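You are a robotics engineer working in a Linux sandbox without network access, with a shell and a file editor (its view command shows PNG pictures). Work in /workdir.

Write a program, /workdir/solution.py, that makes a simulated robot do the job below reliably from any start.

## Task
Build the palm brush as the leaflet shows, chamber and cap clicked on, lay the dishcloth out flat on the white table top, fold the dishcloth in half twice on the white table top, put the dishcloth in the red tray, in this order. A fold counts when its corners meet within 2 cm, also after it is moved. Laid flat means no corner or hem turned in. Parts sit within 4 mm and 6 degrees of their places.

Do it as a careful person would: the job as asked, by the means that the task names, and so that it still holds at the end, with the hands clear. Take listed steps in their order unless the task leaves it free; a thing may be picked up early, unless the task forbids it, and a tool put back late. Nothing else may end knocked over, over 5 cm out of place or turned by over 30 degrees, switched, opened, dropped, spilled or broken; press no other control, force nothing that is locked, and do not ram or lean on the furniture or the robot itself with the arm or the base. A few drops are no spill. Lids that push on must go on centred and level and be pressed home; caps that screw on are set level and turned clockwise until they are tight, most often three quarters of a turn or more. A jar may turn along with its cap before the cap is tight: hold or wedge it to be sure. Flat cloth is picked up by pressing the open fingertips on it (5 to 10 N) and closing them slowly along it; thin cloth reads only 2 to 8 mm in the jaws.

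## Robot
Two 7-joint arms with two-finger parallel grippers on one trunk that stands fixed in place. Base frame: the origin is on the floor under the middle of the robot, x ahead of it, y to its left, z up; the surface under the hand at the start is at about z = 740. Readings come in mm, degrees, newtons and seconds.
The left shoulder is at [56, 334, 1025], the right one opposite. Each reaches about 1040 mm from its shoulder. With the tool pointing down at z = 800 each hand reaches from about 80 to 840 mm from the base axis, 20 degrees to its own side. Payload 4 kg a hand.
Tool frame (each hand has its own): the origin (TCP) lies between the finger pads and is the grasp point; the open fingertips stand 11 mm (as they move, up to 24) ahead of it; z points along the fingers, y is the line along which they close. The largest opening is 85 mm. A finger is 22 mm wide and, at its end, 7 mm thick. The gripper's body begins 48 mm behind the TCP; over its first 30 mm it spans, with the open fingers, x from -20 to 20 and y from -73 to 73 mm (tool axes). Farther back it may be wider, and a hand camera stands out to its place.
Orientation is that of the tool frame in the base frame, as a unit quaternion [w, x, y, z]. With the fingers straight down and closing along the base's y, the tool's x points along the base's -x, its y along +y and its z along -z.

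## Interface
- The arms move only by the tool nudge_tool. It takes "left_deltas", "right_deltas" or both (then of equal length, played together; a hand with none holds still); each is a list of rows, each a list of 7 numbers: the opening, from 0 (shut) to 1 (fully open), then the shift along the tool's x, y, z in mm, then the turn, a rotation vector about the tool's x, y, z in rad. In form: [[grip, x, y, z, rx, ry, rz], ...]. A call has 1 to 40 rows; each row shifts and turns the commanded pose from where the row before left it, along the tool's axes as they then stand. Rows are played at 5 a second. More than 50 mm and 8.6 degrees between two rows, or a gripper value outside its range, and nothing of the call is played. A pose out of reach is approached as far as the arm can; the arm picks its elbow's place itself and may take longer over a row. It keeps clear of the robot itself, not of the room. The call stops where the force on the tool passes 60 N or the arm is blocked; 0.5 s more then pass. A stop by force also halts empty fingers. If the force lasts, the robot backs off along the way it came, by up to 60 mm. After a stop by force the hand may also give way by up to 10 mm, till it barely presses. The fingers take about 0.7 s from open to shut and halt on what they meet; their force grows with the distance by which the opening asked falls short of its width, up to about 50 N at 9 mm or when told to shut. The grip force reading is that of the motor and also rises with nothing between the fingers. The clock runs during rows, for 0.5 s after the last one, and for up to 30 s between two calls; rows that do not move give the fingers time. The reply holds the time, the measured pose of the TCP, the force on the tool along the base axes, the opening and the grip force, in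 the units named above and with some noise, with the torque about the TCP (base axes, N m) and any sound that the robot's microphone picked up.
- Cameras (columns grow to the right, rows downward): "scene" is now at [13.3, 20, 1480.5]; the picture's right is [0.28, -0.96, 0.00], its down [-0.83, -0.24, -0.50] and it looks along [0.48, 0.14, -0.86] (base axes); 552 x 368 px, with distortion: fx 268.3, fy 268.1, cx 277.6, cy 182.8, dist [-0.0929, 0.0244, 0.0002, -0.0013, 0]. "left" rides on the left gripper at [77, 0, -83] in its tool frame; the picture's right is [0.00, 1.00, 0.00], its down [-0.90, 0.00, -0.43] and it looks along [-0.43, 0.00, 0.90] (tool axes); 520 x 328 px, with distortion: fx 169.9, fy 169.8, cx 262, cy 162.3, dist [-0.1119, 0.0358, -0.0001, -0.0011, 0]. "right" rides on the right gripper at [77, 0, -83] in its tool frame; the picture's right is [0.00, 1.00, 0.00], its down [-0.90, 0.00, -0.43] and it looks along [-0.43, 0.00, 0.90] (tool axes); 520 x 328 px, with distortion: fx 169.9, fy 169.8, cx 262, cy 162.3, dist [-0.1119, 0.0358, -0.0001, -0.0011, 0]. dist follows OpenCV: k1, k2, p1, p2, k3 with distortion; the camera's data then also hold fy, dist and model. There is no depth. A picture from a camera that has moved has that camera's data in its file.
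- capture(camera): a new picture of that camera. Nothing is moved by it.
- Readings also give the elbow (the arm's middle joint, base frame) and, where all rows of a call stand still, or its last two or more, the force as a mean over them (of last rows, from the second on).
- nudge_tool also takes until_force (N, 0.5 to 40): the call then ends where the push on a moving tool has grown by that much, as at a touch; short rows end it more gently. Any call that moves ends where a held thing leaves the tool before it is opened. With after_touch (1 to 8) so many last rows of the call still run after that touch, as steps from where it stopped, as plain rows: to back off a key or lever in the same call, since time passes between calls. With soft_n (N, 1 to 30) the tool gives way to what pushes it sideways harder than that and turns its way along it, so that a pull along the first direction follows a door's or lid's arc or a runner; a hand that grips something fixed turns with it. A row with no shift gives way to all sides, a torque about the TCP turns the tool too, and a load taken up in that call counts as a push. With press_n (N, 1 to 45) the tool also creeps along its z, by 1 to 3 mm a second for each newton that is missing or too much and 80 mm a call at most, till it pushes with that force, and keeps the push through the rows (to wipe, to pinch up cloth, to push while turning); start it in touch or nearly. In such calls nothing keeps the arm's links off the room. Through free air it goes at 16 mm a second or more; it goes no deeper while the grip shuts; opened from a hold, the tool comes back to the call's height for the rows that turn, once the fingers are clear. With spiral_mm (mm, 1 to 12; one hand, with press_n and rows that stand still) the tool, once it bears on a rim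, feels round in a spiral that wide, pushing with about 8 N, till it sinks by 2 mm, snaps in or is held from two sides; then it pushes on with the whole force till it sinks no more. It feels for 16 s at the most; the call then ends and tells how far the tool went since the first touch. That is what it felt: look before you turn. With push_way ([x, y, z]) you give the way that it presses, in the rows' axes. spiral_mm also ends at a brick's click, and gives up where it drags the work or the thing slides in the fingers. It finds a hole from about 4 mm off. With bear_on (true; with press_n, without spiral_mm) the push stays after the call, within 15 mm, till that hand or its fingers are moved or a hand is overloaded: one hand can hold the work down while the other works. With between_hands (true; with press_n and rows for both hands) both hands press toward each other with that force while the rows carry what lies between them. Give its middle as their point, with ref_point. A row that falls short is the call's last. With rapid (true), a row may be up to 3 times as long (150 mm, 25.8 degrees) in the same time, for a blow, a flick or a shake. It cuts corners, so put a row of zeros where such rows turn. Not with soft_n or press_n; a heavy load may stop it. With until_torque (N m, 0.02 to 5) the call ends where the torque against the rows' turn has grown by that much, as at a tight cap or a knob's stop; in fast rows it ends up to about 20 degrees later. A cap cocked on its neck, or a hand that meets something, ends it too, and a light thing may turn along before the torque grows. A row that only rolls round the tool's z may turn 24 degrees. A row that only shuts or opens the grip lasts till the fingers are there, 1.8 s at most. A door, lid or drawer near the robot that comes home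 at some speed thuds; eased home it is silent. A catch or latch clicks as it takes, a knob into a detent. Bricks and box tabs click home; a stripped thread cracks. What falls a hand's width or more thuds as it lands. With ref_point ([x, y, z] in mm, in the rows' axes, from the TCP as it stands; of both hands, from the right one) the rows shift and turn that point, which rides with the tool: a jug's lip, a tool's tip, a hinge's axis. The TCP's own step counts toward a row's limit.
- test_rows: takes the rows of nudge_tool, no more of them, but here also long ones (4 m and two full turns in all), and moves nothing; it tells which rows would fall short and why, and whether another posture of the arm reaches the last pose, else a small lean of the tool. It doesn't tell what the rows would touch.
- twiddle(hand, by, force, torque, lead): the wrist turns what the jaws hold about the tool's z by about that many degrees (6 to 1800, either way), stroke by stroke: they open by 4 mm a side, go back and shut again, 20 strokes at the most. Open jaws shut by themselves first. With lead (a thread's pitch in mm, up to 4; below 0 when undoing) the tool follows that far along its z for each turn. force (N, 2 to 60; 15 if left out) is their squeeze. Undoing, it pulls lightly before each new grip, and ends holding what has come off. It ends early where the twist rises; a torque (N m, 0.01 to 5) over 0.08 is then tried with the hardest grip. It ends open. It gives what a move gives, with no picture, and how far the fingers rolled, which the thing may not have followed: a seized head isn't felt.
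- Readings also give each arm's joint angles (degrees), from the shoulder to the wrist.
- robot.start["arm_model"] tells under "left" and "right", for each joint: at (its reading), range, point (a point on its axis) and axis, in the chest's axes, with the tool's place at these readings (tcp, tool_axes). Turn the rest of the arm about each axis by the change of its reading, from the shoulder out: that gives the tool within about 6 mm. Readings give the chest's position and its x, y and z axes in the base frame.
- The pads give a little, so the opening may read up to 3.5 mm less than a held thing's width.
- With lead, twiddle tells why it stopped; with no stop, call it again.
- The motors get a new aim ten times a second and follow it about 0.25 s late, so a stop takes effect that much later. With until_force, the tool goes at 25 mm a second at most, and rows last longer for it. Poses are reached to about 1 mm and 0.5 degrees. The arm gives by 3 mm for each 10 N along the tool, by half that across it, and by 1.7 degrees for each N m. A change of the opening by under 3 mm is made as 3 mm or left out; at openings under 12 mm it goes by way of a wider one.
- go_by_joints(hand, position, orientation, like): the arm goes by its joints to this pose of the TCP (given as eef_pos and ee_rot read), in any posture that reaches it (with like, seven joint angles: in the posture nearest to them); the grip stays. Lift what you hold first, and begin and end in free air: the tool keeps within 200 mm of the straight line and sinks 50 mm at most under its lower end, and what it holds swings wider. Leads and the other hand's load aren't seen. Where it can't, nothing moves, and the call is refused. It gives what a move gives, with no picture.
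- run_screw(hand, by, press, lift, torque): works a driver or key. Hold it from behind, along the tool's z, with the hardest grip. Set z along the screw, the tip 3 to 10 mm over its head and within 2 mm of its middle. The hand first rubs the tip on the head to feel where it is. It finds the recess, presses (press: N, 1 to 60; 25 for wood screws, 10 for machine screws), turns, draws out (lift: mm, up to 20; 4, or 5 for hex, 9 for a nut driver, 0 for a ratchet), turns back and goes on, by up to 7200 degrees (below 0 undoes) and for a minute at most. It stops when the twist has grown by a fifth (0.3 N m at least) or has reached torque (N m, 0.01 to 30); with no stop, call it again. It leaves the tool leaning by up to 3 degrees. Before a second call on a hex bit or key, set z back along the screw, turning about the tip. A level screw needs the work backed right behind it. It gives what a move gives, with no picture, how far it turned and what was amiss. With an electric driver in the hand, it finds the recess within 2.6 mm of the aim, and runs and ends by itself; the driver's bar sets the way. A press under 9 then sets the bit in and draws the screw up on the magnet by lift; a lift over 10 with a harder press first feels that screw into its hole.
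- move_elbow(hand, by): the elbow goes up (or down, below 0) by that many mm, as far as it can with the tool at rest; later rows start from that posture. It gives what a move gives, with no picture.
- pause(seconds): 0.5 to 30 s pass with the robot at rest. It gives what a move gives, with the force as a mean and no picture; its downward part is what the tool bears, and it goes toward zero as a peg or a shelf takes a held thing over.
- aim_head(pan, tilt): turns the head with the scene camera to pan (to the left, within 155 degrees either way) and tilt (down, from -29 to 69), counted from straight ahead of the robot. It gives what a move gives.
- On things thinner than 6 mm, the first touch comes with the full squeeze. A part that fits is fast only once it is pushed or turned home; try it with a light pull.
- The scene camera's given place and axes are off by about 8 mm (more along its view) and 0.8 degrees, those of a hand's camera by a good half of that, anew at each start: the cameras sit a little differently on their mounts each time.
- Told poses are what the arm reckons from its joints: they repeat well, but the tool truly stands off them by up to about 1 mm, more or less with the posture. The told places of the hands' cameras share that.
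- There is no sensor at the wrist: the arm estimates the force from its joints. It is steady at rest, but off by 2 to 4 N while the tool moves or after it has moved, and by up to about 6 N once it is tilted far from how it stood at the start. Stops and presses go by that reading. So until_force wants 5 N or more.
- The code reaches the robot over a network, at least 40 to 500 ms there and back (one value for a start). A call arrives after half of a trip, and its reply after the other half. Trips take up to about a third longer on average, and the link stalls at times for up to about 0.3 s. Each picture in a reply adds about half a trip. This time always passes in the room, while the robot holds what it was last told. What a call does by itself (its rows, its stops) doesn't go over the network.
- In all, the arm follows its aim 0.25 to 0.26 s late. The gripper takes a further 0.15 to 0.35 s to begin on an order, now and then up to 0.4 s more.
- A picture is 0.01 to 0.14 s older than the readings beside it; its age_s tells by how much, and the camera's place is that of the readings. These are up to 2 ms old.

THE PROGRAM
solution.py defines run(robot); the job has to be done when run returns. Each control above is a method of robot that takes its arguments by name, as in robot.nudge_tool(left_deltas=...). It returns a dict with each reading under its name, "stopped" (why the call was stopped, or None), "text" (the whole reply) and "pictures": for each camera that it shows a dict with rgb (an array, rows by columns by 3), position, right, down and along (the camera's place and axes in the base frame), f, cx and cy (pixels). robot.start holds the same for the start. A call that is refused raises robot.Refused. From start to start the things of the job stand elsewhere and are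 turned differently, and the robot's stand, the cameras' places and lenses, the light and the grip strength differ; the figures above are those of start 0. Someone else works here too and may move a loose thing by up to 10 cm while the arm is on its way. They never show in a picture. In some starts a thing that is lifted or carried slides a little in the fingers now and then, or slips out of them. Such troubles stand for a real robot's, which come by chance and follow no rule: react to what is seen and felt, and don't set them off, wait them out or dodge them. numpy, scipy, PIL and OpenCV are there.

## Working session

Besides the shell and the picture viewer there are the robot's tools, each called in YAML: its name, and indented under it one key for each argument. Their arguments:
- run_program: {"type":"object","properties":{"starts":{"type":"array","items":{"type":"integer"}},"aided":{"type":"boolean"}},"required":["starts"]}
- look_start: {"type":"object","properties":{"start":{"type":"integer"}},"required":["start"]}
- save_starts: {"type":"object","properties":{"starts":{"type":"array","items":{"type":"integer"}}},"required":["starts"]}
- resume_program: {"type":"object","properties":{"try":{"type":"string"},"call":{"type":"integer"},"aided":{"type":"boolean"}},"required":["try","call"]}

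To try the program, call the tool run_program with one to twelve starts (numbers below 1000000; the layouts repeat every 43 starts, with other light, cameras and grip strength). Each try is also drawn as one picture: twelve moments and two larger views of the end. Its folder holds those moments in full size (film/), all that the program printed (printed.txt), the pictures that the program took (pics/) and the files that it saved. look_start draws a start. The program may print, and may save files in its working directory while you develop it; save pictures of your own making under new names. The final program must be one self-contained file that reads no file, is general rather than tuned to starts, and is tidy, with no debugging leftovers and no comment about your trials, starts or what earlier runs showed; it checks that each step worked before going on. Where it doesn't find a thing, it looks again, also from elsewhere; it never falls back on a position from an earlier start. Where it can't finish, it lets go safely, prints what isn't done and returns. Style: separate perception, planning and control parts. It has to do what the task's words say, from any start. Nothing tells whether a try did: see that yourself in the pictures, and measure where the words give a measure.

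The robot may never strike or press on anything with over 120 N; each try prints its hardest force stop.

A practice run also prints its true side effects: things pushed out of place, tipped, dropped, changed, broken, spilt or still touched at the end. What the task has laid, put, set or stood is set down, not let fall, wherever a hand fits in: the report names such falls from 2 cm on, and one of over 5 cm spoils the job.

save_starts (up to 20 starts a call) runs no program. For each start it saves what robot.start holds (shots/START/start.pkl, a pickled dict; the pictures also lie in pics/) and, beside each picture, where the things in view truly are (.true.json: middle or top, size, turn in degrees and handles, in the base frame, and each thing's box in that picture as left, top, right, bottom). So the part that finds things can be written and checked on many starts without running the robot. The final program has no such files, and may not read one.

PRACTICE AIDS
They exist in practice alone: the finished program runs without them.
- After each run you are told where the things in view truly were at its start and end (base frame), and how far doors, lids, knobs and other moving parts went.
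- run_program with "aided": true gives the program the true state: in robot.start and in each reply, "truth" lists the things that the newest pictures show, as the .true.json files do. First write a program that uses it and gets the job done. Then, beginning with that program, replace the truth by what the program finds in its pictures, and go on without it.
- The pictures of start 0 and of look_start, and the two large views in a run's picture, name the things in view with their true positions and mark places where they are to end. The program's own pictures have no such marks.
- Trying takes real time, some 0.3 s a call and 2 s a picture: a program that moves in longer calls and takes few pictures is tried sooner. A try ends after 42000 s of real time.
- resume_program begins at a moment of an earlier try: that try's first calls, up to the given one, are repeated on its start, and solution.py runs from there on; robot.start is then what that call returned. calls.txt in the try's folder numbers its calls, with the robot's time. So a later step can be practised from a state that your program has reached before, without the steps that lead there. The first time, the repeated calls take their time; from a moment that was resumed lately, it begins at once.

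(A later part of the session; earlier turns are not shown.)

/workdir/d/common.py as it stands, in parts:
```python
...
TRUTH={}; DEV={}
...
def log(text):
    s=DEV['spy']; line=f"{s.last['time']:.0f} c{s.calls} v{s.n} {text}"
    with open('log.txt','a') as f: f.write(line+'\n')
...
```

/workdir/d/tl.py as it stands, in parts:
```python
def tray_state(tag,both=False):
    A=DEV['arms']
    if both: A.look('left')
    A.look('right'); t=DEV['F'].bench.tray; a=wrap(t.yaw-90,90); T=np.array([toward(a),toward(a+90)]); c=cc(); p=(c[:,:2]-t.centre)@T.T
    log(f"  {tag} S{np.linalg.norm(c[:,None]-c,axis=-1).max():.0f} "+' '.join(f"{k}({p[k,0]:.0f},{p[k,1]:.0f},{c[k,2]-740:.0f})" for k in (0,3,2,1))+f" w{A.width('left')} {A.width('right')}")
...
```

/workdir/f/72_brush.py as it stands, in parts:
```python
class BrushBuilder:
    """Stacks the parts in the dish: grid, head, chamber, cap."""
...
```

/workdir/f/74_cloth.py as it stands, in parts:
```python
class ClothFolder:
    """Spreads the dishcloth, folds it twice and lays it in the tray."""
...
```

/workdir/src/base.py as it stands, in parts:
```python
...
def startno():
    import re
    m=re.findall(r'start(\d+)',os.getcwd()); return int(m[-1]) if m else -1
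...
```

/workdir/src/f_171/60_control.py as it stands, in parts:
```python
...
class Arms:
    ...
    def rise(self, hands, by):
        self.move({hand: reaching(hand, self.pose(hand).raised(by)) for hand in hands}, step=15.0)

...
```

```bash
cd /workdir && cat > d/so.py <<'P'
_nt=ClothFolder.neaten
def _neaten(s,cloth):
    tray_state('released'); log(f"  top {TRUTH['dishcloth']['top_z']-740:.0f}"); _nt(s,cloth); s.arms.rise(['left'],30); tray_state('neatened',True)
_neaten.__name__='neaten'; ClothFolder.neaten=_neaten
_bd=BrushBuilder.build
def _build(s):
    e=np.array([38.,38,0])*(startno() in (1059,1064,1015)); s.arms.mount_error['scene'][:3]+=e; s.lookout.last=None
    _bd(s); s.arms.mount_error['scene'][:3]-=e; s.lookout.last=None
BrushBuilder.build=_build
P
./mk cloth full stat tl so; df -h /workdir | tail -1
```

```text
/dev/vda        252G   10G   72G  13% /
```

run_program:
  starts: [1056,1057,1058,1060,1025,1050,1038,1059,1064,1015]
  aided: true

```text
start 1056: the program crashed; ended at 546 s after 301 calls; force stops 0; side effects: dish cloth is still touched; picture: runs/175_start1056/film.png
truly, at the start (base frame, mm): drip dish middle [664.0, -19.0, 756.0], turned -145.0 degrees; drain grid middle [770.0, 142.0, 748.0], turned -13.0 degrees; bristle head middle [624.0, 108.0, 758.0], turned -137.0 degrees; soap chamber middle [616.0, 238.0, 759.0], turned -61.0 degrees; push cap middle [570.0, -61.0, 750.0], turned 135.0 degrees; dishcloth middle [623.0, -292.0, 759.0], its own corners [[588.0, -248.0, 741.0], [575.0, -349.0, 741.0], [675.0, -337.0, 741.0], [622.0, -192.0, 743.0]], 29% lying open; white table top top [660.0, 150.0, 740.0], turned 90.0 degrees; set tray top [400.0, 53.0, 744.0], turned -104.0 degrees; red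 tray middle [400.0, 53.0, 754.0], turned -104.0 degrees; rose soap middle [420.0, 315.0, 749.0], turned -95.0 degrees; sandal soap middle [505.0, 315.0, 749.0], turned -81.0 degrees; sampler box right side middle [472.0, 414.0, 741.0], turned to -0.0 degrees (shut 90.0, open 0.0); sampler box right front ear middle [382.0, 414.0, 741.0], turned to -0.0 degrees (shut 90.0, open 0.0); sampler box right back ear middle [561.0, 414.0, 741.0], turned to 0.0 degrees (shut 90.0, open 0.0)
truly, at the end (base frame, mm): drip dish middle [664.0, -19.0, 756.0], turned -145.0 degrees; bristle head middle [663.0, -17.0, 782.0], turned -137.0 degrees; soap chamber middle [663.0, -17.0, 812.0], turned -78.0 degrees; push cap middle [663.0, -17.0, 835.0], turned 137.0 degrees; dishcloth middle [390.0, 48.0, 754.0], its own corners [[467.0, 86.0, 787.0], [458.0, 98.0, 785.0], [460.0, 96.0, 786.0], [461.0, 94.0, 787.0]], 24% lying open; white table top top [660.0, 150.0, 740.0], turned 90.0 degrees; set tray top [400.0, 53.0, 744.0], turned -104.0 degrees; red tray middle [400.0, 53.0, 754.0], turned -104.0 degrees; rose soap middle [420.0, 315.0, 749.0], turned -95.0 degrees; sandal soap middle [505.0, 315.0, 749.0], turned -81.0 degrees; sampler box right side middle [472.0, 414.0, 741.0], turned to -0.0 degrees (shut 90.0, open 0.0); sampler box right front ear middle [382.0, 414.0, 741.0], turned to -0.0 degrees (shut 90.0, open 0.0); sampler box right back ear middle [561.0, 414.0, 741.0], turned to 0.0 degrees (shut 90.0, open 0.0); sampler box right lid wing middle [648.0, 425.0, 741.0], turned to 0.0 degrees (shut 90.0, open 0.0); sampler box middle [472.0, 520.0, 741.0], turned -90.0 degrees; sampler box front wall middle [383.0, 520.0, 741.0], turned to -0.0 degrees (shut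 90.0, open 0.0)
truly, parts that move: sampler box right side turns from 90 (shut) to 0 (open) degrees: -0 at the start, -0 to -0 on the way, -0 at the end; sampler box right front ear turns from 90 (shut) to 0 (open) degrees: -0 at the start, -0 to -0 on the way, -0 at the end; sampler box right back ear turns from 90 (shut) to 0 (open) degrees: 0 at the start, 0 to 0 on the way, 0 at the end; sampler box left front ear turns from 90 (shut) to 0 (open) degrees: -0 at the start, -0 to -0 on the way, -0 at the end; sampler box front wall turns from 90 (shut) to 0 (open) degrees: -0 at the start, -0 to -0 on the way, -0 at the end; sampler box wall top turns from 90 (shut) to 0 (open) degrees: -0 at the start, -0 to -0 on the way, -0 at the end; sampler box left side turns from 90 (shut) to 0 (open) degrees: -0 at the start, -0 to -0 on the way, -0 at the end; sampler box inner wall turns from 90 (shut) to 0 (open) degrees: -0 at the start, -0 to -0 on the way, -0 at the end
Traceback (most recent call last):
  File "solution.py", line 2563, in run
    try: _run(Spy(robot))
         ~~~~^^^^^^^^^^^^
  File "solution.py", line 2456, in run
    folder.work()
    ~~~~~~~~~~~^^
  File "solution.py", line 2560, in _work
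    _w(s)
    ~~^^^
  File "solution.py", line 2159, in work
    self.finish()
    ~~~~~~~~~~~^^
  File "solution.py", line 2164, in finish
    if persist("go on with the dishcloth", self.advance, 5, self.recover):
       ~~~~~~~^^^^^^^^^^^^^^^^^^^^^^^^^^^^^^^^^^^^^^^^^^^^^^^^^^^^^^^^^^^
  File "solution.py", line 1807, in persist
    return step()
  File "solution.py", line 2173, in advance
    step(cloth)
    ~~~~^^^^^^^
  File "solution.py", line 2404, in put_in_tray
    self.hands.put_down(target.ahead(LANDED), IN_TRAY, turns=(["right"], ["left"]))  # the corners last
    ~~~~~~~~~~~~~~~~~~~^^^^^^^^^^^^^^^^^^^^^^^^^^^^^^^^^^^^^^^^^^^^^^^^^^^^^^^^^^^^
TypeError: _put() got an unexpected keyword argument 'turns'

start 1057: the program crashed; ended at 583 s after 301 calls; force stops 0; side effects: dish cloth is still touched; picture: runs/175_start1057/film.png
truly, at the start (base frame, mm): drip dish middle [630.0, 40.0, 756.0], turned -74.0 degrees; drain grid middle [651.0, 238.0, 748.0], turned -43.0 degrees; bristle head middle [504.0, 68.0, 758.0], turned -110.0 degrees; soap chamber middle [547.0, 168.0, 759.0], turned -127.0 degrees; push cap middle [491.0, -38.0, 750.0], turned 128.0 degrees; dishcloth middle [565.0, -282.0, 761.0], its own corners [[509.0, -242.0, 741.0], [536.0, -343.0, 746.0], [641.0, -319.0, 741.0], [569.0, -166.0, 741.0]], 28% lying open; white table top top [610.0, 150.0, 740.0], turned 90.0 degrees; set tray top [336.0, 57.0, 744.0], turned -86.0 degrees; sandal soap middle [455.0, 315.0, 749.0], turned -81.0 degrees; sampler box right back ear middle [511.0, 414.0, 741.0], turned to 0.0 degrees (shut 90.0, open 0.0); sampler box right lid wing middle [598.0, 425.0, 741.0], turned to 0.0 degrees (shut 90.0, open 0.0); rose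 soap middle [370.0, 315.0, 749.0], turned -95.0 degrees; sampler box right side middle [422.0, 414.0, 741.0], turned to -0.0 degrees (shut 90.0, open 0.0); sampler box lid middle [595.0, 520.0, 741.0], turned to -0.0 degrees (shut 90.0, open 0.0); sampler box back wall middle [511.0, 520.0, 741.0], turned to -0.0 degrees (shut 90.0, open 0.0); sampler box right front ear middle [332.0, 414.0, 741.0], turned to -0.0 degrees (shut 90.0, open 0.0)
truly, at the end (base frame, mm): drip dish middle [630.0, 39.0, 756.0], turned -74.0 degrees; bristle head middle [630.0, 40.0, 782.0], turned -105.0 degrees; dishcloth middle [334.0, 43.0, 754.0], its own corners [[387.0, 106.0, 781.0], [376.0, 116.0, 784.0], [375.0, 114.0, 782.0], [386.0, 106.0, 780.0]], 23% lying open; white table top top [610.0, 150.0, 740.0], turned 90.0 degrees; set tray top [335.0, 61.0, 744.0], turned -86.0 degrees; red tray middle [335.0, 61.0, 754.0], turned -86.0 degrees; rose soap middle [370.0, 315.0, 749.0], turned -95.0 degrees; sandal soap middle [455.0, 315.0, 749.0], turned -81.0 degrees; sampler box right side middle [422.0, 414.0, 741.0], turned to -0.0 degrees (shut 90.0, open 0.0); sampler box right front ear middle [332.0, 414.0, 741.0], turned to -0.0 degrees (shut 90.0, open 0.0); sampler box right back ear middle [511.0, 414.0, 741.0], turned to 0.0 degrees (shut 90.0, open 0.0); sampler box right lid wing middle [598.0, 425.0, 741.0], turned to 0.0 degrees (shut 90.0, open 0.0); sampler box middle [422.0, 520.0, 741.0], turned -90.0 degrees; sampler box front wall middle [333.0, 520.0, 741.0], turned to -0.0 degrees (shut 90.0, open 0.0); sampler box wall top middle [305.0, 520.0, 741.0], turned to -0.0 degrees (shut 90.0, open 0.0); sampler box inner wall middle [277.0, 520.0, 741.0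], turned to -0.0 degrees (shut 90.0, open 0.0)
truly, parts that move: sampler box right back ear turns from 90 (shut) to 0 (open) degrees: 0 at the start, 0 to 0 on the way, 0 at the end; sampler box right lid wing turns from 90 (shut) to 0 (open) degrees: 0 at the start, 0 to 0 on the way, 0 at the end; sampler box right side turns from 90 (shut) to 0 (open) degrees: -0 at the start, -0 to -0 on the way, -0 at the end; sampler box lid turns from 90 (shut) to 0 (open) degrees: -0 at the start, -0 to -0 on the way, -0 at the end; sampler box back wall turns from 90 (shut) to 0 (open) degrees: -0 at the start, -0 to -0 on the way, -0 at the end; sampler box right front ear turns from 90 (shut) to 0 (open) degrees: -0 at the start, -0 to -0 on the way, -0 at the end; sampler box left side turns from 90 (shut) to 0 (open) degrees: -0 at the start, -0 to -0 on the way, -0 at the end; sampler box left front ear turns from 90 (shut) to 0 (open) degrees: -0 at the start, -0 to -0 on the way, -0 at the end
Traceback (most recent call last):
  File "solution.py", line 2563, in run
    try: _run(Spy(robot))
         ~~~~^^^^^^^^^^^^
  File "solution.py", line 2456, in run
    folder.work()
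    ~~~~~~~~~~~^^
  File "solution.py", line 2560, in _work
    _w(s)
    ~~^^^
  File "solution.py", line 2159, in work
    self.finish()
    ~~~~~~~~~~~^^
  File "solution.py", line 2164, in finish
    if persist("go on with the dishcloth", self.advance, 5, self.recover):
       ~~~~~~~^^^^^^^^^^^^^^^^^^^^^^^^^^^^^^^^^^^^^^^^^^^^^^^^^^^^^^^^^^^
  File "solution.py", line 1807, in persist
    return step()
  File "solution.py", line 2173, in advance
    step(cloth)
    ~~~~^^^^^^^
  File "solution.py", line 2404, in put_in_tray
    self.hands.put_down(target.ahead(LANDED), IN_TRAY, turns=(["right"], ["left"]))  # the corners last
    ~~~~~~~~~~~~~~~~~~~^^^^^^^^^^^^^^^^^^^^^^^^^^^^^^^^^^^^^^^^^^^^^^^^^^^^^^^^^^^^
TypeError: _put() got an unexpected keyword argument 'turns'

start 1058: the program crashed; ended at 518 s after 292 calls; force stops 0; side effects: dish cloth is still touched; picture: runs/175_start1058/film.png
truly, at the start (base frame, mm): drip dish middle [713.0, -61.0, 756.0], turned 73.0 degrees; drain grid middle [721.0, 154.0, 748.0], turned -48.0 degrees; bristle head middle [586.0, 106.0, 758.0], turned 47.0 degrees; soap chamber middle [686.0, 34.0, 759.0], turned 94.0 degrees; push cap middle [579.0, -6.0, 750.0], turned -152.0 degrees; dishcloth middle [640.0, -312.0, 758.0], its own corners [[597.0, -284.0, 741.0], [600.0, -374.0, 741.0], [710.0, -378.0, 741.0], [631.0, -215.0, 741.0]], 32% lying open; white table top top [660.0, 100.0, 740.0], turned 90.0 degrees; set tray top [408.0, -65.0, 744.0], turned -95.0 degrees; sandal soap middle [505.0, 265.0, 749.0], turned -81.0 degrees; rose soap middle [420.0, 265.0, 749.0], turned -95.0 degrees; sampler box right side middle [472.0, 364.0, 741.0], turned to -0.0 degrees (shut 90.0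, open 0.0); sampler box right back ear middle [561.0, 364.0, 741.0], turned to 0.0 degrees (shut 90.0, open 0.0); sampler box right front ear middle [382.0, 364.0, 741.0], turned to -0.0 degrees (shut 90.0, open 0.0); sampler box right lid wing middle [648.0, 375.0, 741.0], turned to 0.0 degrees (shut 90.0, open 0.0); red tray middle [408.0, -65.0, 754.0], turned -95.0 degrees; sampler box middle [472.0, 470.0, 741.0], turned -90.0 degrees
truly, at the end (base frame, mm): drip dish middle [714.0, -61.0, 756.0], turned 73.0 degrees; bristle head middle [714.0, -62.0, 782.0], turned 26.0 degrees; soap chamber middle [714.0, -62.0, 812.0], turned 96.0 degrees; push cap middle [714.0, -62.0, 835.0], turned -149.0 degrees; dishcloth middle [401.0, -75.0, 753.0], its own corners [[466.0, -18.0, 784.0], [462.0, -13.0, 782.0], [464.0, -16.0, 781.0], [459.0, -16.0, 780.0]], 24% lying open; white table top top [660.0, 100.0, 740.0], turned 90.0 degrees; set tray top [408.0, -65.0, 744.0], turned -95.0 degrees; red tray middle [408.0, -65.0, 754.0], turned -95.0 degrees; sandal soap middle [505.0, 265.0, 749.0], turned -81.0 degrees; rose soap middle [420.0, 265.0, 749.0], turned -95.0 degrees; sampler box right side middle [472.0, 364.0, 741.0], turned to -0.0 degrees (shut 90.0, open 0.0); sampler box right front ear middle [382.0, 364.0, 741.0], turned to -0.0 degrees (shut 90.0, open 0.0); sampler box right back ear middle [561.0, 364.0, 741.0], turned to 0.0 degrees (shut 90.0, open 0.0); brush leaflet middle [892.0, -69.0, 873.0], turned -89.0 degrees; sampler box right lid wing middle [648.0, 375.0, 741.0], turned to 0.0 degrees (shut 90.0, open 0.0)
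truly, parts that move: sampler box right side turns from 90 (shut) to 0 (open) degrees: -0 at the start, -0 to -0 on the way, -0 at the end; sampler box right back ear turns from 90 (shut) to 0 (open) degrees: 0 at the start, 0 to 0 on the way, 0 at the end; sampler box right front ear turns from 90 (shut) to 0 (open) degrees: -0 at the start, -0 to -0 on the way, -0 at the end; sampler box right lid wing turns from 90 (shut) to 0 (open) degrees: 0 at the start, 0 to 0 on the way, 0 at the end; sampler box left front ear turns from 90 (shut) to 0 (open) degrees: -0 at the start, -0 to -0 on the way, -0 at the end; sampler box left side turns from 90 (shut) to 0 (open) degrees: -0 at the start, -0 to -0 on the way, -0 at the end; sampler box front wall turns from 90 (shut) to 0 (open) degrees: -0 at the start, -0 to -0 on the way, -0 at the end; sampler box wall top turns from 90 (shut) to 0 (open) degrees: -0 at the start, -0 to -0 on the way, -0 at the end
Traceback (most recent call last):
  File "solution.py", line 2563, in run
    try: _run(Spy(robot))
         ~~~~^^^^^^^^^^^^
  File "solution.py", line 2456, in run
    folder.work()
    ~~~~~~~~~~~^^
  File "solution.py", line 2560, in _work
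    _w(s)
    ~~^^^
  File "solution.py", line 2159, in work
    self.finish()
    ~~~~~~~~~~~^^
  File "solution.py", line 2164, in finish
    if persist("go on with the dishcloth", self.advance, 5, self.recover):
       ~~~~~~~^^^^^^^^^^^^^^^^^^^^^^^^^^^^^^^^^^^^^^^^^^^^^^^^^^^^^^^^^^^
  File "solution.py", line 1807, in persist
    return step()
  File "solution.py", line 2173, in advance
    step(cloth)
    ~~~~^^^^^^^
  File "solution.py", line 2404, in put_in_tray
    self.hands.put_down(target.ahead(LANDED), IN_TRAY, turns=(["right"], ["left"]))  # the corners last
    ~~~~~~~~~~~~~~~~~~~^^^^^^^^^^^^^^^^^^^^^^^^^^^^^^^^^^^^^^^^^^^^^^^^^^^^^^^^^^^^
TypeError: _put() got an unexpected keyword argument 'turns'

start 1060: the program crashed; ended at 508 s after 280 calls; force stops 0; side effects: dish cloth is still touched; picture: runs/175_start1060/film.png
truly, at the start (base frame, mm): drip dish middle [637.0, -67.0, 756.0], turned 14.0 degrees; drain grid middle [523.0, 165.0, 748.0], turned 19.0 degrees; bristle head middle [608.0, 277.0, 758.0], turned -106.0 degrees; soap chamber middle [610.0, 161.0, 759.0], turned -139.0 degrees; push cap middle [601.0, 68.0, 750.0], turned 54.0 degrees; dishcloth middle [580.0, -323.0, 759.0], its own corners [[555.0, -284.0, 741.0], [541.0, -373.0, 741.0], [669.0, -435.0, 742.0], [643.0, -210.0, 741.0]], 33% lying open; white table top top [610.0, 150.0, 740.0], turned 90.0 degrees; set tray top [337.0, 40.0, 744.0], turned -95.0 degrees; sandal soap middle [455.0, 315.0, 749.0], turned -81.0 degrees; rose soap middle [370.0, 315.0, 749.0], turned -95.0 degrees; red tray middle [337.0, 40.0, 754.0], turned -95.0 degrees; sampler box right back ear middle [511.0, 414.0, 741.0], turned to 0.0 degrees (shut 90.0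, open 0.0); sampler box right side middle [422.0, 414.0, 741.0], turned to -0.0 degrees (shut 90.0, open 0.0); sampler box right lid wing middle [598.0, 425.0, 741.0], turned to 0.0 degrees (shut 90.0, open 0.0); sampler box right front ear middle [332.0, 414.0, 741.0], turned to -0.0 degrees (shut 90.0, open 0.0); brush leaflet middle [850.0, -30.0, 873.0], turned -91.0 degrees
truly, at the end (base frame, mm): drip dish middle [637.0, -68.0, 756.0], turned 14.0 degrees; dishcloth middle [332.0, 29.0, 754.0], its own corners [[398.0, 83.0, 780.0], [382.0, 96.0, 781.0], [384.0, 96.0, 782.0], [392.0, 91.0, 783.0]], 23% lying open; white table top top [610.0, 150.0, 740.0], turned 90.0 degrees; set tray top [337.0, 40.0, 744.0], turned -95.0 degrees; red tray middle [337.0, 40.0, 754.0], turned -95.0 degrees; rose soap middle [370.0, 315.0, 749.0], turned -95.0 degrees; sandal soap middle [455.0, 315.0, 749.0], turned -81.0 degrees; sampler box right side middle [422.0, 414.0, 741.0], turned to -0.0 degrees (shut 90.0, open 0.0); sampler box right front ear middle [332.0, 414.0, 741.0], turned to -0.0 degrees (shut 90.0, open 0.0); sampler box right back ear middle [511.0, 414.0, 741.0], turned to 0.0 degrees (shut 90.0, open 0.0); sampler box right lid wing middle [598.0, 425.0, 741.0], turned to 0.0 degrees (shut 90.0, open 0.0); sampler box middle [422.0, 520.0, 741.0], turned -90.0 degrees; sampler box front wall middle [333.0, 520.0, 741.0], turned to -0.0 degrees (shut 90.0, open 0.0); sampler box wall top middle [305.0, 520.0, 741.0], turned to -0.0 degrees (shut 90.0, open 0.0); sampler box inner wall middle [277.0, 520.0, 741.0], turned to -0.0 degrees (shut 90.0, open 0.0); sampler box back wall middle [511.0, 520.0, 741.0], turned to -0.0 degrees (shut 90.0,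 open 0.0)
truly, parts that move: sampler box right back ear turns from 90 (shut) to 0 (open) degrees: 0 at the start, 0 to 0 on the way, 0 at the end; sampler box right side turns from 90 (shut) to 0 (open) degrees: -0 at the start, -0 to -0 on the way, -0 at the end; sampler box right lid wing turns from 90 (shut) to 0 (open) degrees: 0 at the start, 0 to 0 on the way, 0 at the end; sampler box right front ear turns from 90 (shut) to 0 (open) degrees: -0 at the start, -0 to -0 on the way, -0 at the end; sampler box left side turns from 90 (shut) to 0 (open) degrees: -0 at the start, -0 to -0 on the way, -0 at the end; sampler box left front ear turns from 90 (shut) to 0 (open) degrees: -0 at the start, -0 to -0 on the way, -0 at the end; sampler box front wall turns from 90 (shut) to 0 (open) degrees: -0 at the start, -0 to -0 on the way, -0 at the end; sampler box wall top turns from 90 (shut) to 0 (open) degrees: -0 at the start, -0 to -0 on the way, -0 at the end
Traceback (most recent call last):
  File "solution.py", line 2563, in run
    try: _run(Spy(robot))
         ~~~~^^^^^^^^^^^^
  File "solution.py", line 2456, in run
    folder.work()
    ~~~~~~~~~~~^^
  File "solution.py", line 2560, in _work
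    _w(s)
    ~~^^^
  File "solution.py", line 2159, in work
    self.finish()
    ~~~~~~~~~~~^^
  File "solution.py", line 2164, in finish
    if persist("go on with the dishcloth", self.advance, 5, self.recover):
       ~~~~~~~^^^^^^^^^^^^^^^^^^^^^^^^^^^^^^^^^^^^^^^^^^^^^^^^^^^^^^^^^^^
  File "solution.py", line 1807, in persist
    return step()
  File "solution.py", line 2173, in advance
    step(cloth)
    ~~~~^^^^^^^
  File "solution.py", line 2404, in put_in_tray
    self.hands.put_down(target.ahead(LANDED), IN_TRAY, turns=(["right"], ["left"]))  # the corners last
    ~~~~~~~~~~~~~~~~~~~^^^^^^^^^^^^^^^^^^^^^^^^^^^^^^^^^^^^^^^^^^^^^^^^^^^^^^^^^^^^
TypeError: _put() got an unexpected keyword argument 'turns'

start 1025: the program crashed; ended at 635 s after 309 calls; force stops 0; side effects: dish cloth is still touched; picture: runs/175_start1025/film.png
truly, at the start (base frame, mm): drip dish middle [550.0, -3.0, 756.0], turned -112.0 degrees; drain grid middle [558.0, 276.0, 748.0], turned 143.0 degrees; bristle head middle [702.0, -67.0, 758.0], turned -53.0 degrees; soap chamber middle [605.0, 177.0, 759.0], turned -60.0 degrees; push cap middle [722.0, 135.0, 750.0], turned -124.0 degrees; dishcloth middle [583.0, -299.0, 758.0], its own corners [[531.0, -246.0, 741.0], [541.0, -351.0, 741.0], [665.0, -371.0, 741.0], [682.0, -178.0, 741.0]], 39% lying open; white table top top [610.0, 150.0, 740.0], turned 90.0 degrees; set tray top [342.0, 11.0, 744.0], turned -92.0 degrees; sandal soap middle [455.0, 315.0, 749.0], turned -81.0 degrees; rose soap middle [370.0, 315.0, 749.0], turned -95.0 degrees; sampler box right back ear middle [511.0, 414.0, 741.0], turned to 0.0 degrees (shut 90.0, open 0.0); sampler box right side middle [422.0, 414.0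, 741.0], turned to -0.0 degrees (shut 90.0, open 0.0); red tray middle [342.0, 11.0, 754.0], turned -92.0 degrees; sampler box right lid wing middle [598.0, 425.0, 741.0], turned to 0.0 degrees (shut 90.0, open 0.0); sampler box right front ear middle [332.0, 414.0, 741.0], turned to -0.0 degrees (shut 90.0, open 0.0); sampler box back wall middle [512.0, 520.0, 741.0], turned to -0.0 degrees (shut 90.0, open 0.0)
truly, at the end (base frame, mm): drip dish middle [550.0, -3.0, 756.0], turned -112.0 degrees; bristle head middle [549.0, -2.0, 782.0], turned -129.0 degrees; soap chamber middle [549.0, -2.0, 812.0], turned -80.0 degrees; push cap middle [549.0, -2.0, 835.0], turned -143.0 degrees; dishcloth middle [334.0, 5.0, 753.0], its own corners [[397.0, 61.0, 785.0], [388.0, 69.0, 785.0], [390.0, 67.0, 785.0], [392.0, 66.0, 786.0]], 24% lying open; white table top top [610.0, 150.0, 740.0], turned 90.0 degrees; set tray top [342.0, 11.0, 744.0], turned -92.0 degrees; red tray middle [342.0, 11.0, 754.0], turned -92.0 degrees; rose soap middle [370.0, 315.0, 749.0], turned -95.0 degrees; sandal soap middle [455.0, 315.0, 749.0], turned -81.0 degrees; sampler box right side middle [422.0, 414.0, 741.0], turned to -0.0 degrees (shut 90.0, open 0.0); sampler box right front ear middle [332.0, 414.0, 741.0], turned to -0.0 degrees (shut 90.0, open 0.0); sampler box right back ear middle [511.0, 414.0, 741.0], turned to 0.0 degrees (shut 90.0, open 0.0); sampler box right lid wing middle [598.0, 425.0, 741.0], turned to 0.0 degrees (shut 90.0, open 0.0)
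truly, parts that move: sampler box right back ear turns from 90 (shut) to 0 (open) degrees: 0 at the start, 0 to 0 on the way, 0 at the end; sampler box right side turns from 90 (shut) to 0 (open) degrees: -0 at the start, -0 to -0 on the way, -0 at the end; sampler box right lid wing turns from 90 (shut) to 0 (open) degrees: 0 at the start, 0 to 0 on the way, 0 at the end; sampler box right front ear turns from 90 (shut) to 0 (open) degrees: -0 at the start, -0 to -0 on the way, -0 at the end; sampler box back wall turns from 90 (shut) to 0 (open) degrees: -0 at the start, -0 to -0 on the way, -0 at the end; sampler box left side turns from 90 (shut) to 0 (open) degrees: -0 at the start, -0 to -0 on the way, -0 at the end; sampler box left front ear turns from 90 (shut) to 0 (open) degrees: -0 at the start, -0 to -0 on the way, -0 at the end; sampler box front wall turns from 90 (shut) to 0 (open) degrees: -0 at the start, -0 to -0 on the way, -0 at the end
Traceback (most recent call last):
  File "solution.py", line 2563, in run
    try: _run(Spy(robot))
         ~~~~^^^^^^^^^^^^
  File "solution.py", line 2456, in run
    folder.work()
    ~~~~~~~~~~~^^
  File "solution.py", line 2560, in _work
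    _w(s)
    ~~^^^
  File "solution.py", line 2159, in work
    self.finish()
    ~~~~~~~~~~~^^
  File "solution.py", line 2164, in finish
    if persist("go on with the dishcloth", self.advance, 5, self.recover):
       ~~~~~~~^^^^^^^^^^^^^^^^^^^^^^^^^^^^^^^^^^^^^^^^^^^^^^^^^^^^^^^^^^^
  File "solution.py", line 1807, in persist
    return step()
  File "solution.py", line 2173, in advance
    step(cloth)
    ~~~~^^^^^^^
  File "solution.py", line 2404, in put_in_tray
    self.hands.put_down(target.ahead(LANDED), IN_TRAY, turns=(["right"], ["left"]))  # the corners last
    ~~~~~~~~~~~~~~~~~~~^^^^^^^^^^^^^^^^^^^^^^^^^^^^^^^^^^^^^^^^^^^^^^^^^^^^^^^^^^^^
TypeError: _put() got an unexpected keyword argument 'turns'

start 1050: the program crashed; ended at 562 s after 284 calls; force stops 0; side effects: dish cloth is still touched; picture: runs/175_start1050/film.png
truly, at the start (base frame, mm): drip dish middle [522.0, 57.0, 756.0], turned 26.0 degrees; drain grid middle [664.0, 95.0, 748.0], turned -6.0 degrees; bristle head middle [565.0, 299.0, 758.0], turned 40.0 degrees; soap chamber middle [681.0, -78.0, 759.0], turned -55.0 degrees; push cap middle [575.0, 177.0, 750.0], turned 73.0 degrees; dishcloth middle [598.0, -283.0, 761.0], its own corners [[552.0, -252.0, 741.0], [571.0, -349.0, 741.0], [671.0, -359.0, 741.0], [627.0, -143.0, 741.0]], 36% lying open; white table top top [610.0, 150.0, 740.0], turned 90.0 degrees; set tray top [354.0, -2.0, 744.0], turned -89.0 degrees; sandal soap middle [455.0, 315.0, 749.0], turned -81.0 degrees; rose soap middle [370.0, 315.0, 749.0], turned -95.0 degrees; red tray middle [354.0, -2.0, 754.0], turned -89.0 degrees; sampler box right back ear middle [511.0, 414.0, 741.0], turned to 0.0 degrees (shut 90.0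, open 0.0); sampler box right side middle [422.0, 414.0, 741.0], turned to -0.0 degrees (shut 90.0, open 0.0); sampler box right lid wing middle [598.0, 425.0, 741.0], turned to 0.0 degrees (shut 90.0, open 0.0); sampler box right front ear middle [332.0, 414.0, 741.0], turned to -0.0 degrees (shut 90.0, open 0.0); brush leaflet middle [862.0, -49.0, 873.0], turned -98.0 degrees
truly, at the end (base frame, mm): drip dish middle [522.0, 58.0, 756.0], turned 25.0 degrees; bristle head middle [521.0, 57.0, 782.0], turned 13.0 degrees; soap chamber middle [521.0, 57.0, 812.0], turned -35.0 degrees; push cap middle [521.0, 57.0, 835.0], turned 61.0 degrees; dishcloth middle [349.0, -6.0, 754.0], its own corners [[408.0, 50.0, 787.0], [403.0, 55.0, 785.0], [408.0, 47.0, 781.0], [405.0, 50.0, 784.0]], 24% lying open; white table top top [610.0, 150.0, 740.0], turned 90.0 degrees; set tray top [354.0, -2.0, 744.0], turned -89.0 degrees; red tray middle [354.0, -2.0, 754.0], turned -89.0 degrees; rose soap middle [370.0, 315.0, 749.0], turned -95.0 degrees; sandal soap middle [455.0, 315.0, 749.0], turned -81.0 degrees; sampler box right side middle [422.0, 414.0, 741.0], turned to -0.0 degrees (shut 90.0, open 0.0); sampler box right front ear middle [332.0, 414.0, 741.0], turned to -0.0 degrees (shut 90.0, open 0.0); sampler box right back ear middle [511.0, 414.0, 741.0], turned to 0.0 degrees (shut 90.0, open 0.0); sampler box right lid wing middle [598.0, 425.0, 741.0], turned to 0.0 degrees (shut 90.0, open 0.0)
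truly, parts that move: sampler box right back ear turns from 90 (shut) to 0 (open) degrees: 0 at the start, 0 to 0 on the way, 0 at the end; sampler box right side turns from 90 (shut) to 0 (open) degrees: -0 at the start, -0 to -0 on the way, -0 at the end; sampler box right lid wing turns from 90 (shut) to 0 (open) degrees: 0 at the start, 0 to 0 on the way, 0 at the end; sampler box right front ear turns from 90 (shut) to 0 (open) degrees: -0 at the start, -0 to -0 on the way, -0 at the end; sampler box left side turns from 90 (shut) to 0 (open) degrees: -0 at the start, -0 to -0 on the way, -0 at the end; sampler box left front ear turns from 90 (shut) to 0 (open) degrees: -0 at the start, -0 to -0 on the way, -0 at the end; sampler box front wall turns from 90 (shut) to 0 (open) degrees: -0 at the start, -0 to -0 on the way, -0 at the end; sampler box wall top turns from 90 (shut) to 0 (open) degrees: -0 at the start, -0 to -0 on the way, -0 at the end
Traceback (most recent call last):
  File "solution.py", line 2563, in run
    try: _run(Spy(robot))
         ~~~~^^^^^^^^^^^^
  File "solution.py", line 2456, in run
    folder.work()
    ~~~~~~~~~~~^^
  File "solution.py", line 2560, in _work
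    _w(s)
    ~~^^^
  File "solution.py", line 2159, in work
    self.finish()
    ~~~~~~~~~~~^^
  File "solution.py", line 2164, in finish
    if persist("go on with the dishcloth", self.advance, 5, self.recover):
       ~~~~~~~^^^^^^^^^^^^^^^^^^^^^^^^^^^^^^^^^^^^^^^^^^^^^^^^^^^^^^^^^^^
  File "solution.py", line 1807, in persist
    return step()
  File "solution.py", line 2173, in advance
    step(cloth)
    ~~~~^^^^^^^
  File "solution.py", line 2404, in put_in_tray
    self.hands.put_down(target.ahead(LANDED), IN_TRAY, turns=(["right"], ["left"]))  # the corners last
    ~~~~~~~~~~~~~~~~~~~^^^^^^^^^^^^^^^^^^^^^^^^^^^^^^^^^^^^^^^^^^^^^^^^^^^^^^^^^^^^
TypeError: _put() got an unexpected keyword argument 'turns'

start 1038: the program crashed; ended at 549 s after 280 calls; force stops 0; side effects: dish cloth is still touched; picture: runs/175_start1038/film.png
truly, at the start (base frame, mm): drip dish middle [670.0, 124.0, 756.0], turned -28.0 degrees; drain grid middle [777.0, 288.0, 748.0], turned 8.0 degrees; bristle head middle [672.0, 340.0, 758.0], turned 23.0 degrees; soap chamber middle [653.0, 22.0, 759.0], turned -91.0 degrees; push cap middle [701.0, 224.0, 750.0], turned 121.0 degrees; dishcloth middle [645.0, -237.0, 761.0], its own corners [[599.0, -199.0, 741.0], [610.0, -298.0, 741.0], [732.0, -310.0, 741.0], [660.0, -114.0, 741.0]], 33% lying open; white table top top [710.0, 200.0, 740.0], turned 90.0 degrees; set tray top [446.0, 104.0, 744.0], turned -85.0 degrees; rose soap middle [470.0, 365.0, 749.0], turned -95.0 degrees; sandal soap middle [555.0, 365.0, 749.0], turned -81.0 degrees; red tray middle [446.0, 104.0, 754.0], turned -85.0 degrees; sampler box right side middle [522.0, 464.0, 741.0], turned to -0.0 degrees (shut 90.0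, open 0.0); sampler box right front ear middle [432.0, 464.0, 741.0], turned to -0.0 degrees (shut 90.0, open 0.0); sampler box right back ear middle [611.0, 464.0, 741.0], turned to 0.0 degrees (shut 90.0, open 0.0); sampler box right lid wing middle [698.0, 475.0, 741.0], turned to 0.0 degrees (shut 90.0, open 0.0)
truly, at the end (base frame, mm): drip dish middle [670.0, 124.0, 756.0], turned -28.0 degrees; bristle head middle [670.0, 123.0, 782.0], turned 124.0 degrees; soap chamber middle [670.0, 123.0, 812.0], turned -82.0 degrees; push cap middle [670.0, 123.0, 835.0], turned 25.0 degrees; dishcloth middle [436.0, 94.0, 753.0], its own corners [[495.0, 158.0, 779.0], [479.0, 168.0, 780.0], [480.0, 168.0, 781.0], [490.0, 163.0, 780.0]], 24% lying open; white table top top [710.0, 200.0, 740.0], turned 90.0 degrees; set tray top [446.0, 104.0, 744.0], turned -85.0 degrees; red tray middle [446.0, 104.0, 754.0], turned -85.0 degrees; rose soap middle [470.0, 365.0, 749.0], turned -95.0 degrees; sandal soap middle [555.0, 365.0, 749.0], turned -81.0 degrees; sampler box right side middle [522.0, 464.0, 741.0], turned to -0.0 degrees (shut 90.0, open 0.0); sampler box right front ear middle [432.0, 464.0, 741.0], turned to -0.0 degrees (shut 90.0, open 0.0); sampler box right back ear middle [611.0, 464.0, 741.0], turned to 0.0 degrees (shut 90.0, open 0.0); sampler box right lid wing middle [698.0, 475.0, 741.0], turned to 0.0 degrees (shut 90.0, open 0.0); sampler box middle [522.0, 570.0, 741.0], turned -90.0 degrees; sampler box front wall middle [433.0, 570.0, 741.0], turned to -0.0 degrees (shut 90.0, open 0.0)
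truly, parts that move: sampler box right side turns from 90 (shut) to 0 (open) degrees: -0 at the start, -0 to -0 on the way, -0 at the end; sampler box right front ear turns from 90 (shut) to 0 (open) degrees: -0 at the start, -0 to -0 on the way, -0 at the end; sampler box right back ear turns from 90 (shut) to 0 (open) degrees: 0 at the start, 0 to 0 on the way, 0 at the end; sampler box right lid wing turns from 90 (shut) to 0 (open) degrees: 0 at the start, 0 to 0 on the way, 0 at the end; sampler box inner wall turns from 90 (shut) to 0 (open) degrees: -0 at the start, -0 to -0 on the way, -0 at the end; sampler box wall top turns from 90 (shut) to 0 (open) degrees: -0 at the start, -0 to -0 on the way, -0 at the end; sampler box front wall turns from 90 (shut) to 0 (open) degrees: -0 at the start, -0 to -0 on the way, -0 at the end; sampler box left front ear turns from 90 (shut) to 0 (open) degrees: -0 at the start, -0 to -0 on the way, -0 at the end
Traceback (most recent call last):
  File "solution.py", line 2563, in run
    try: _run(Spy(robot))
         ~~~~^^^^^^^^^^^^
  File "solution.py", line 2456, in run
    folder.work()
    ~~~~~~~~~~~^^
  File "solution.py", line 2560, in _work
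    _w(s)
    ~~^^^
  File "solution.py", line 2159, in work
    self.finish()
    ~~~~~~~~~~~^^
  File "solution.py", line 2164, in finish
    if persist("go on with the dishcloth", self.advance, 5, self.recover):
       ~~~~~~~^^^^^^^^^^^^^^^^^^^^^^^^^^^^^^^^^^^^^^^^^^^^^^^^^^^^^^^^^^^
  File "solution.py", line 1807, in persist
    return step()
  File "solution.py", line 2173, in advance
    step(cloth)
    ~~~~^^^^^^^
  File "solution.py", line 2404, in put_in_tray
    self.hands.put_down(target.ahead(LANDED), IN_TRAY, turns=(["right"], ["left"]))  # the corners last
    ~~~~~~~~~~~~~~~~~~~^^^^^^^^^^^^^^^^^^^^^^^^^^^^^^^^^^^^^^^^^^^^^^^^^^^^^^^^^^^^
TypeError: _put() got an unexpected keyword argument 'turns'

start 1059: the program crashed; ended at 790 s after 354 calls; force stops 0; side effects: dish cloth is still touched; picture: runs/175_start1059/film.png
truly, at the start (base frame, mm): drip dish middle [586.0, 307.0, 756.0], turned 157.0 degrees; drain grid middle [555.0, 148.0, 748.0], turned 34.0 degrees; bristle head middle [580.0, -83.0, 758.0], turned -71.0 degrees; soap chamber middle [673.0, -64.0, 759.0], turned 173.0 degrees; push cap middle [639.0, 84.0, 750.0], turned 35.0 degrees; dishcloth middle [572.0, -280.0, 760.0], its own corners [[528.0, -221.0, 741.0], [527.0, -333.0, 741.0], [617.0, -345.0, 741.0], [595.0, -170.0, 741.0]], 29% lying open; white table top top [610.0, 150.0, 740.0], turned 90.0 degrees; set tray top [370.0, 0.0, 744.0], turned -69.0 degrees; red tray middle [370.0, 0.0, 754.0], turned -69.0 degrees; sandal soap middle [455.0, 315.0, 749.0], turned -81.0 degrees; rose soap middle [370.0, 315.0, 749.0], turned -95.0 degrees; sampler box right side middle [422.0, 414.0, 741.0], turned to -0.0 degrees (shut 90.0, open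 0.0); brush leaflet middle [852.0, 28.0, 873.0], turned -100.0 degrees; sampler box right front ear middle [332.0, 414.0, 741.0], turned to -0.0 degrees (shut 90.0, open 0.0); sampler box right back ear middle [511.0, 414.0, 741.0], turned to 0.0 degrees (shut 90.0, open 0.0); sampler box right lid wing middle [598.0, 425.0, 741.0], turned to 0.0 degrees (shut 90.0, open 0.0)
truly, at the end (base frame, mm): drip dish middle [586.0, 307.0, 756.0], turned 157.0 degrees; bristle head middle [587.0, 307.0, 782.0], turned -110.0 degrees; soap chamber middle [587.0, 307.0, 812.0], turned -91.0 degrees; push cap middle [587.0, 307.0, 835.0], turned 87.0 degrees; dishcloth middle [367.0, -2.0, 753.0], its own corners [[407.0, 69.0, 784.0], [396.0, 75.0, 785.0], [397.0, 74.0, 785.0], [403.0, 72.0, 785.0]], 24% lying open; white table top top [610.0, 150.0, 740.0], turned 90.0 degrees; set tray top [370.0, 0.0, 744.0], turned -69.0 degrees; red tray middle [370.0, 0.0, 754.0], turned -69.0 degrees; rose soap middle [370.0, 315.0, 749.0], turned -95.0 degrees; sandal soap middle [455.0, 315.0, 749.0], turned -81.0 degrees; sampler box right side middle [422.0, 414.0, 741.0], turned to -0.0 degrees (shut 90.0, open 0.0); sampler box right front ear middle [332.0, 414.0, 741.0], turned to -0.0 degrees (shut 90.0, open 0.0); brush leaflet middle [852.0, 28.0, 873.0], turned -100.0 degrees; sampler box right lid wing middle [598.0, 425.0, 741.0], turned to 0.0 degrees (shut 90.0, open 0.0)
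truly, parts that move: sampler box right side turns from 90 (shut) to 0 (open) degrees: -0 at the start, -0 to -0 on the way, -0 at the end; sampler box right front ear turns from 90 (shut) to 0 (open) degrees: -0 at the start, -0 to -0 on the way, -0 at the end; sampler box right back ear turns from 90 (shut) to 0 (open) degrees: 0 at the start, 0 to 0 on the way, 0 at the end; sampler box right lid wing turns from 90 (shut) to 0 (open) degrees: 0 at the start, 0 to 0 on the way, 0 at the end; sampler box left side turns from 90 (shut) to 0 (open) degrees: -0 at the start, -0 to -0 on the way, -0 at the end; sampler box left front ear turns from 90 (shut) to 0 (open) degrees: -0 at the start, -0 to -0 on the way, -0 at the end; sampler box front wall turns from 90 (shut) to 0 (open) degrees: -0 at the start, -0 to -0 on the way, -0 at the end; sampler box wall top turns from 90 (shut) to 0 (open) degrees: -0 at the start, -0 to -0 on the way, -0 at the end
Traceback (most recent call last):
  File "solution.py", line 2563, in run
    try: _run(Spy(robot))
         ~~~~^^^^^^^^^^^^
  File "solution.py", line 2456, in run
    folder.work()
    ~~~~~~~~~~~^^
  File "solution.py", line 2560, in _work
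    _w(s)
    ~~^^^
  File "solution.py", line 2159, in work
    self.finish()
    ~~~~~~~~~~~^^
  File "solution.py", line 2164, in finish
    if persist("go on with the dishcloth", self.advance, 5, self.recover):
       ~~~~~~~^^^^^^^^^^^^^^^^^^^^^^^^^^^^^^^^^^^^^^^^^^^^^^^^^^^^^^^^^^^
  File "solution.py", line 1807, in persist
    return step()
  File "solution.py", line 2173, in advance
    step(cloth)
    ~~~~^^^^^^^
  File "solution.py", line 2404, in put_in_tray
    self.hands.put_down(target.ahead(LANDED), IN_TRAY, turns=(["right"], ["left"]))  # the corners last
    ~~~~~~~~~~~~~~~~~~~^^^^^^^^^^^^^^^^^^^^^^^^^^^^^^^^^^^^^^^^^^^^^^^^^^^^^^^^^^^^
TypeError: _put() got an unexpected keyword argument 'turns'

start 1064: the program crashed; ended at 704 s after 366 calls; force stops 0; side effects: dish cloth is still touched; picture: runs/175_start1064/film.png
truly, at the start (base frame, mm): drip dish middle [617.0, 73.0, 756.0], turned 9.0 degrees; drain grid middle [570.0, 193.0, 748.0], turned -81.0 degrees; bristle head middle [654.0, 310.0, 758.0], turned 176.0 degrees; soap chamber middle [686.0, 416.0, 759.0], turned -136.0 degrees; push cap middle [766.0, 151.0, 750.0], turned 159.0 degrees; dishcloth middle [622.0, -169.0, 760.0], its own corners [[603.0, -132.0, 741.0], [579.0, -220.0, 741.0], [694.0, -279.0, 741.0], [724.0, -73.0, 745.0]], 29% lying open; white table top top [660.0, 250.0, 740.0], turned 90.0 degrees; set tray top [395.0, 194.0, 744.0], turned -81.0 degrees; rose soap middle [420.0, 415.0, 749.0], turned -95.0 degrees; sandal soap middle [505.0, 415.0, 749.0], turned -81.0 degrees; red tray middle [395.0, 194.0, 754.0], turned -81.0 degrees; sampler box right side middle [472.0, 514.0, 741.0], turned to -0.0 degrees (shut 90.0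, open 0.0); sampler box right front ear middle [382.0, 514.0, 741.0], turned to -0.0 degrees (shut 90.0, open 0.0); sampler box right back ear middle [561.0, 514.0, 741.0], turned to 0.0 degrees (shut 90.0, open 0.0); sampler box right lid wing middle [648.0, 525.0, 741.0], turned to 0.0 degrees (shut 90.0, open 0.0); sampler box middle [472.0, 620.0, 741.0], turned -90.0 degrees
truly, at the end (base frame, mm): drip dish middle [618.0, 73.0, 756.0], turned 9.0 degrees; bristle head middle [616.0, 72.0, 782.0], turned -133.0 degrees; soap chamber middle [616.0, 72.0, 812.0], turned 115.0 degrees; push cap middle [616.0, 72.0, 835.0], turned 71.0 degrees; dishcloth middle [388.0, 186.0, 752.0], its own corners [[441.0, 253.0, 782.0], [424.0, 261.0, 782.0], [425.0, 260.0, 783.0], [433.0, 258.0, 783.0]], 24% lying open; white table top top [660.0, 250.0, 740.0], turned 90.0 degrees; set tray top [395.0, 194.0, 744.0], turned -81.0 degrees; red tray middle [395.0, 194.0, 754.0], turned -81.0 degrees; rose soap middle [420.0, 415.0, 749.0], turned -95.0 degrees; sandal soap middle [505.0, 415.0, 749.0], turned -81.0 degrees; sampler box right side middle [472.0, 514.0, 741.0], turned to -0.0 degrees (shut 90.0, open 0.0); sampler box right front ear middle [382.0, 514.0, 741.0], turned to -0.0 degrees (shut 90.0, open 0.0); sampler box right back ear middle [561.0, 514.0, 741.0], turned to 0.0 degrees (shut 90.0, open 0.0); sampler box right lid wing middle [648.0, 525.0, 741.0], turned to 0.0 degrees (shut 90.0, open 0.0); sampler box middle [472.0, 620.0, 741.0], turned -90.0 degrees; sampler box front wall middle [383.0, 620.0, 741.0], turned to -0.0 degrees (shut 90.0, open 0.0)
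truly, parts that move: sampler box right side turns from 90 (shut) to 0 (open) degrees: -0 at the start, -0 to -0 on the way, -0 at the end; sampler box right front ear turns from 90 (shut) to 0 (open) degrees: -0 at the start, -0 to -0 on the way, -0 at the end; sampler box right back ear turns from 90 (shut) to 0 (open) degrees: 0 at the start, 0 to 0 on the way, 0 at the end; sampler box right lid wing turns from 90 (shut) to 0 (open) degrees: 0 at the start, 0 to 0 on the way, 0 at the end; sampler box front wall turns from 90 (shut) to 0 (open) degrees: -0 at the start, -0 to -0 on the way, -0 at the end; sampler box wall top turns from 90 (shut) to 0 (open) degrees: -0 at the start, -0 to -0 on the way, -0 at the end; sampler box inner wall turns from 90 (shut) to 0 (open) degrees: -0 at the start, -0 to -0 on the way, -0 at the end; sampler box left front ear turns from 90 (shut) to 0 (open) degrees: -0 at the start, -0 to -0 on the way, -0 at the end
Traceback (most recent call last):
  File "solution.py", line 2563, in run
    try: _run(Spy(robot))
         ~~~~^^^^^^^^^^^^
  File "solution.py", line 2456, in run
    folder.work()
    ~~~~~~~~~~~^^
  File "solution.py", line 2560, in _work
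    _w(s)
    ~~^^^
  File "solution.py", line 2159, in work
    self.finish()
    ~~~~~~~~~~~^^
  File "solution.py", line 2164, in finish
    if persist("go on with the dishcloth", self.advance, 5, self.recover):
       ~~~~~~~^^^^^^^^^^^^^^^^^^^^^^^^^^^^^^^^^^^^^^^^^^^^^^^^^^^^^^^^^^^
  File "solution.py", line 1807, in persist
    return step()
  File "solution.py", line 2173, in advance
    step(cloth)
    ~~~~^^^^^^^
  File "solution.py", line 2404, in put_in_tray
    self.hands.put_down(target.ahead(LANDED), IN_TRAY, turns=(["right"], ["left"]))  # the corners last
    ~~~~~~~~~~~~~~~~~~~^^^^^^^^^^^^^^^^^^^^^^^^^^^^^^^^^^^^^^^^^^^^^^^^^^^^^^^^^^^^
TypeError: _put() got an unexpected keyword argument 'turns'

start 1015: the program ran to its end; ended at 529 s after 260 calls; force stops 0; side effects: none; picture: runs/175_start1015/film.png
truly, at the start (base frame, mm): drip dish middle [713.0, -61.0, 756.0], turned 73.0 degrees; drain grid middle [721.0, 154.0, 748.0], turned -48.0 degrees; bristle head middle [586.0, 106.0, 758.0], turned 47.0 degrees; soap chamber middle [686.0, 34.0, 759.0], turned 94.0 degrees; push cap middle [579.0, -6.0, 750.0], turned -152.0 degrees; dishcloth middle [640.0, -312.0, 758.0], its own corners [[597.0, -284.0, 741.0], [600.0, -374.0, 741.0], [710.0, -378.0, 741.0], [631.0, -215.0, 741.0]], 32% lying open; white table top top [660.0, 100.0, 740.0], turned 90.0 degrees; set tray top [408.0, -65.0, 744.0], turned -95.0 degrees; red tray middle [408.0, -65.0, 754.0], turned -95.0 degrees; rose soap middle [420.0, 265.0, 749.0], turned -95.0 degrees; sandal soap middle [505.0, 265.0, 749.0], turned -81.0 degrees; sampler box right side middle [472.0, 364.0, 741.0], turned to -0.0 degrees (shut 90.0, open 0.0); sampler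 box right front ear middle [382.0, 364.0, 741.0], turned to -0.0 degrees (shut 90.0, open 0.0); sampler box right back ear middle [561.0, 364.0, 741.0], turned to 0.0 degrees (shut 90.0, open 0.0)
truly, at the end (base frame, mm): drip dish middle [713.0, -61.0, 756.0], turned 73.0 degrees; bristle head middle [714.0, -60.0, 782.0], turned 31.0 degrees; soap chamber middle [698.0, 45.0, 759.0], turned 95.0 degrees; push cap middle [579.0, -6.0, 750.0], turned -152.0 degrees; dishcloth middle [640.0, -312.0, 758.0], its own corners [[597.0, -284.0, 741.0], [600.0, -374.0, 741.0], [710.0, -378.0, 741.0], [631.0, -215.0, 741.0]], 32% lying open; white table top top [660.0, 100.0, 740.0], turned 90.0 degrees; set tray top [408.0, -65.0, 744.0], turned -95.0 degrees; sampler box left front ear middle [382.0, 576.0, 741.0], turned to -0.0 degrees (shut 90.0, open 0.0); lemon soap middle [380.0, 675.0, 749.0], turned -102.0 degrees; neem soap middle [465.0, 675.0, 749.0], turned -88.0 degrees; sampler box left side middle [472.0, 576.0, 741.0], turned to -0.0 degrees (shut 90.0, open 0.0); sampler box front wall middle [383.0, 470.0, 741.0], turned to -0.0 degrees (shut 90.0, open 0.0); sampler box wall top middle [355.0, 470.0, 741.0], turned to -0.0 degrees (shut 90.0, open 0.0); sampler box inner wall middle [327.0, 470.0, 741.0], turned to -0.0 degrees (shut 90.0, open 0.0); sampler box middle [472.0, 470.0, 741.0], turned -90.0 degrees; pumice middle [550.0, 675.0, 749.0], turned -74.0 degrees
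truly, parts that move: sampler box right side turns from 90 (shut) to 0 (open) degrees: -0 at the start, -0 to -0 on the way, -0 at the end; sampler box right front ear turns from 90 (shut) to 0 (open) degrees: -0 at the start, -0 to -0 on the way, -0 at the end; sampler box right back ear turns from 90 (shut) to 0 (open) degrees: 0 at the start, 0 to 0 on the way, 0 at the end; sampler box left front ear turns from 90 (shut) to 0 (open) degrees: -0 at the start, -0 to -0 on the way, -0 at the end; sampler box left side turns from 90 (shut) to 0 (open) degrees: -0 at the start, -0 to -0 on the way, -0 at the end; sampler box front wall turns from 90 (shut) to 0 (open) degrees: -0 at the start, -0 to -0 on the way, -0 at the end; sampler box wall top turns from 90 (shut) to 0 (open) degrees: -0 at the start, -0 to -0 on the way, -0 at the end; sampler box inner wall turns from 90 (shut) to 0 (open) degrees: -0 at the start, -0 to -0 on the way, -0 at the end
```

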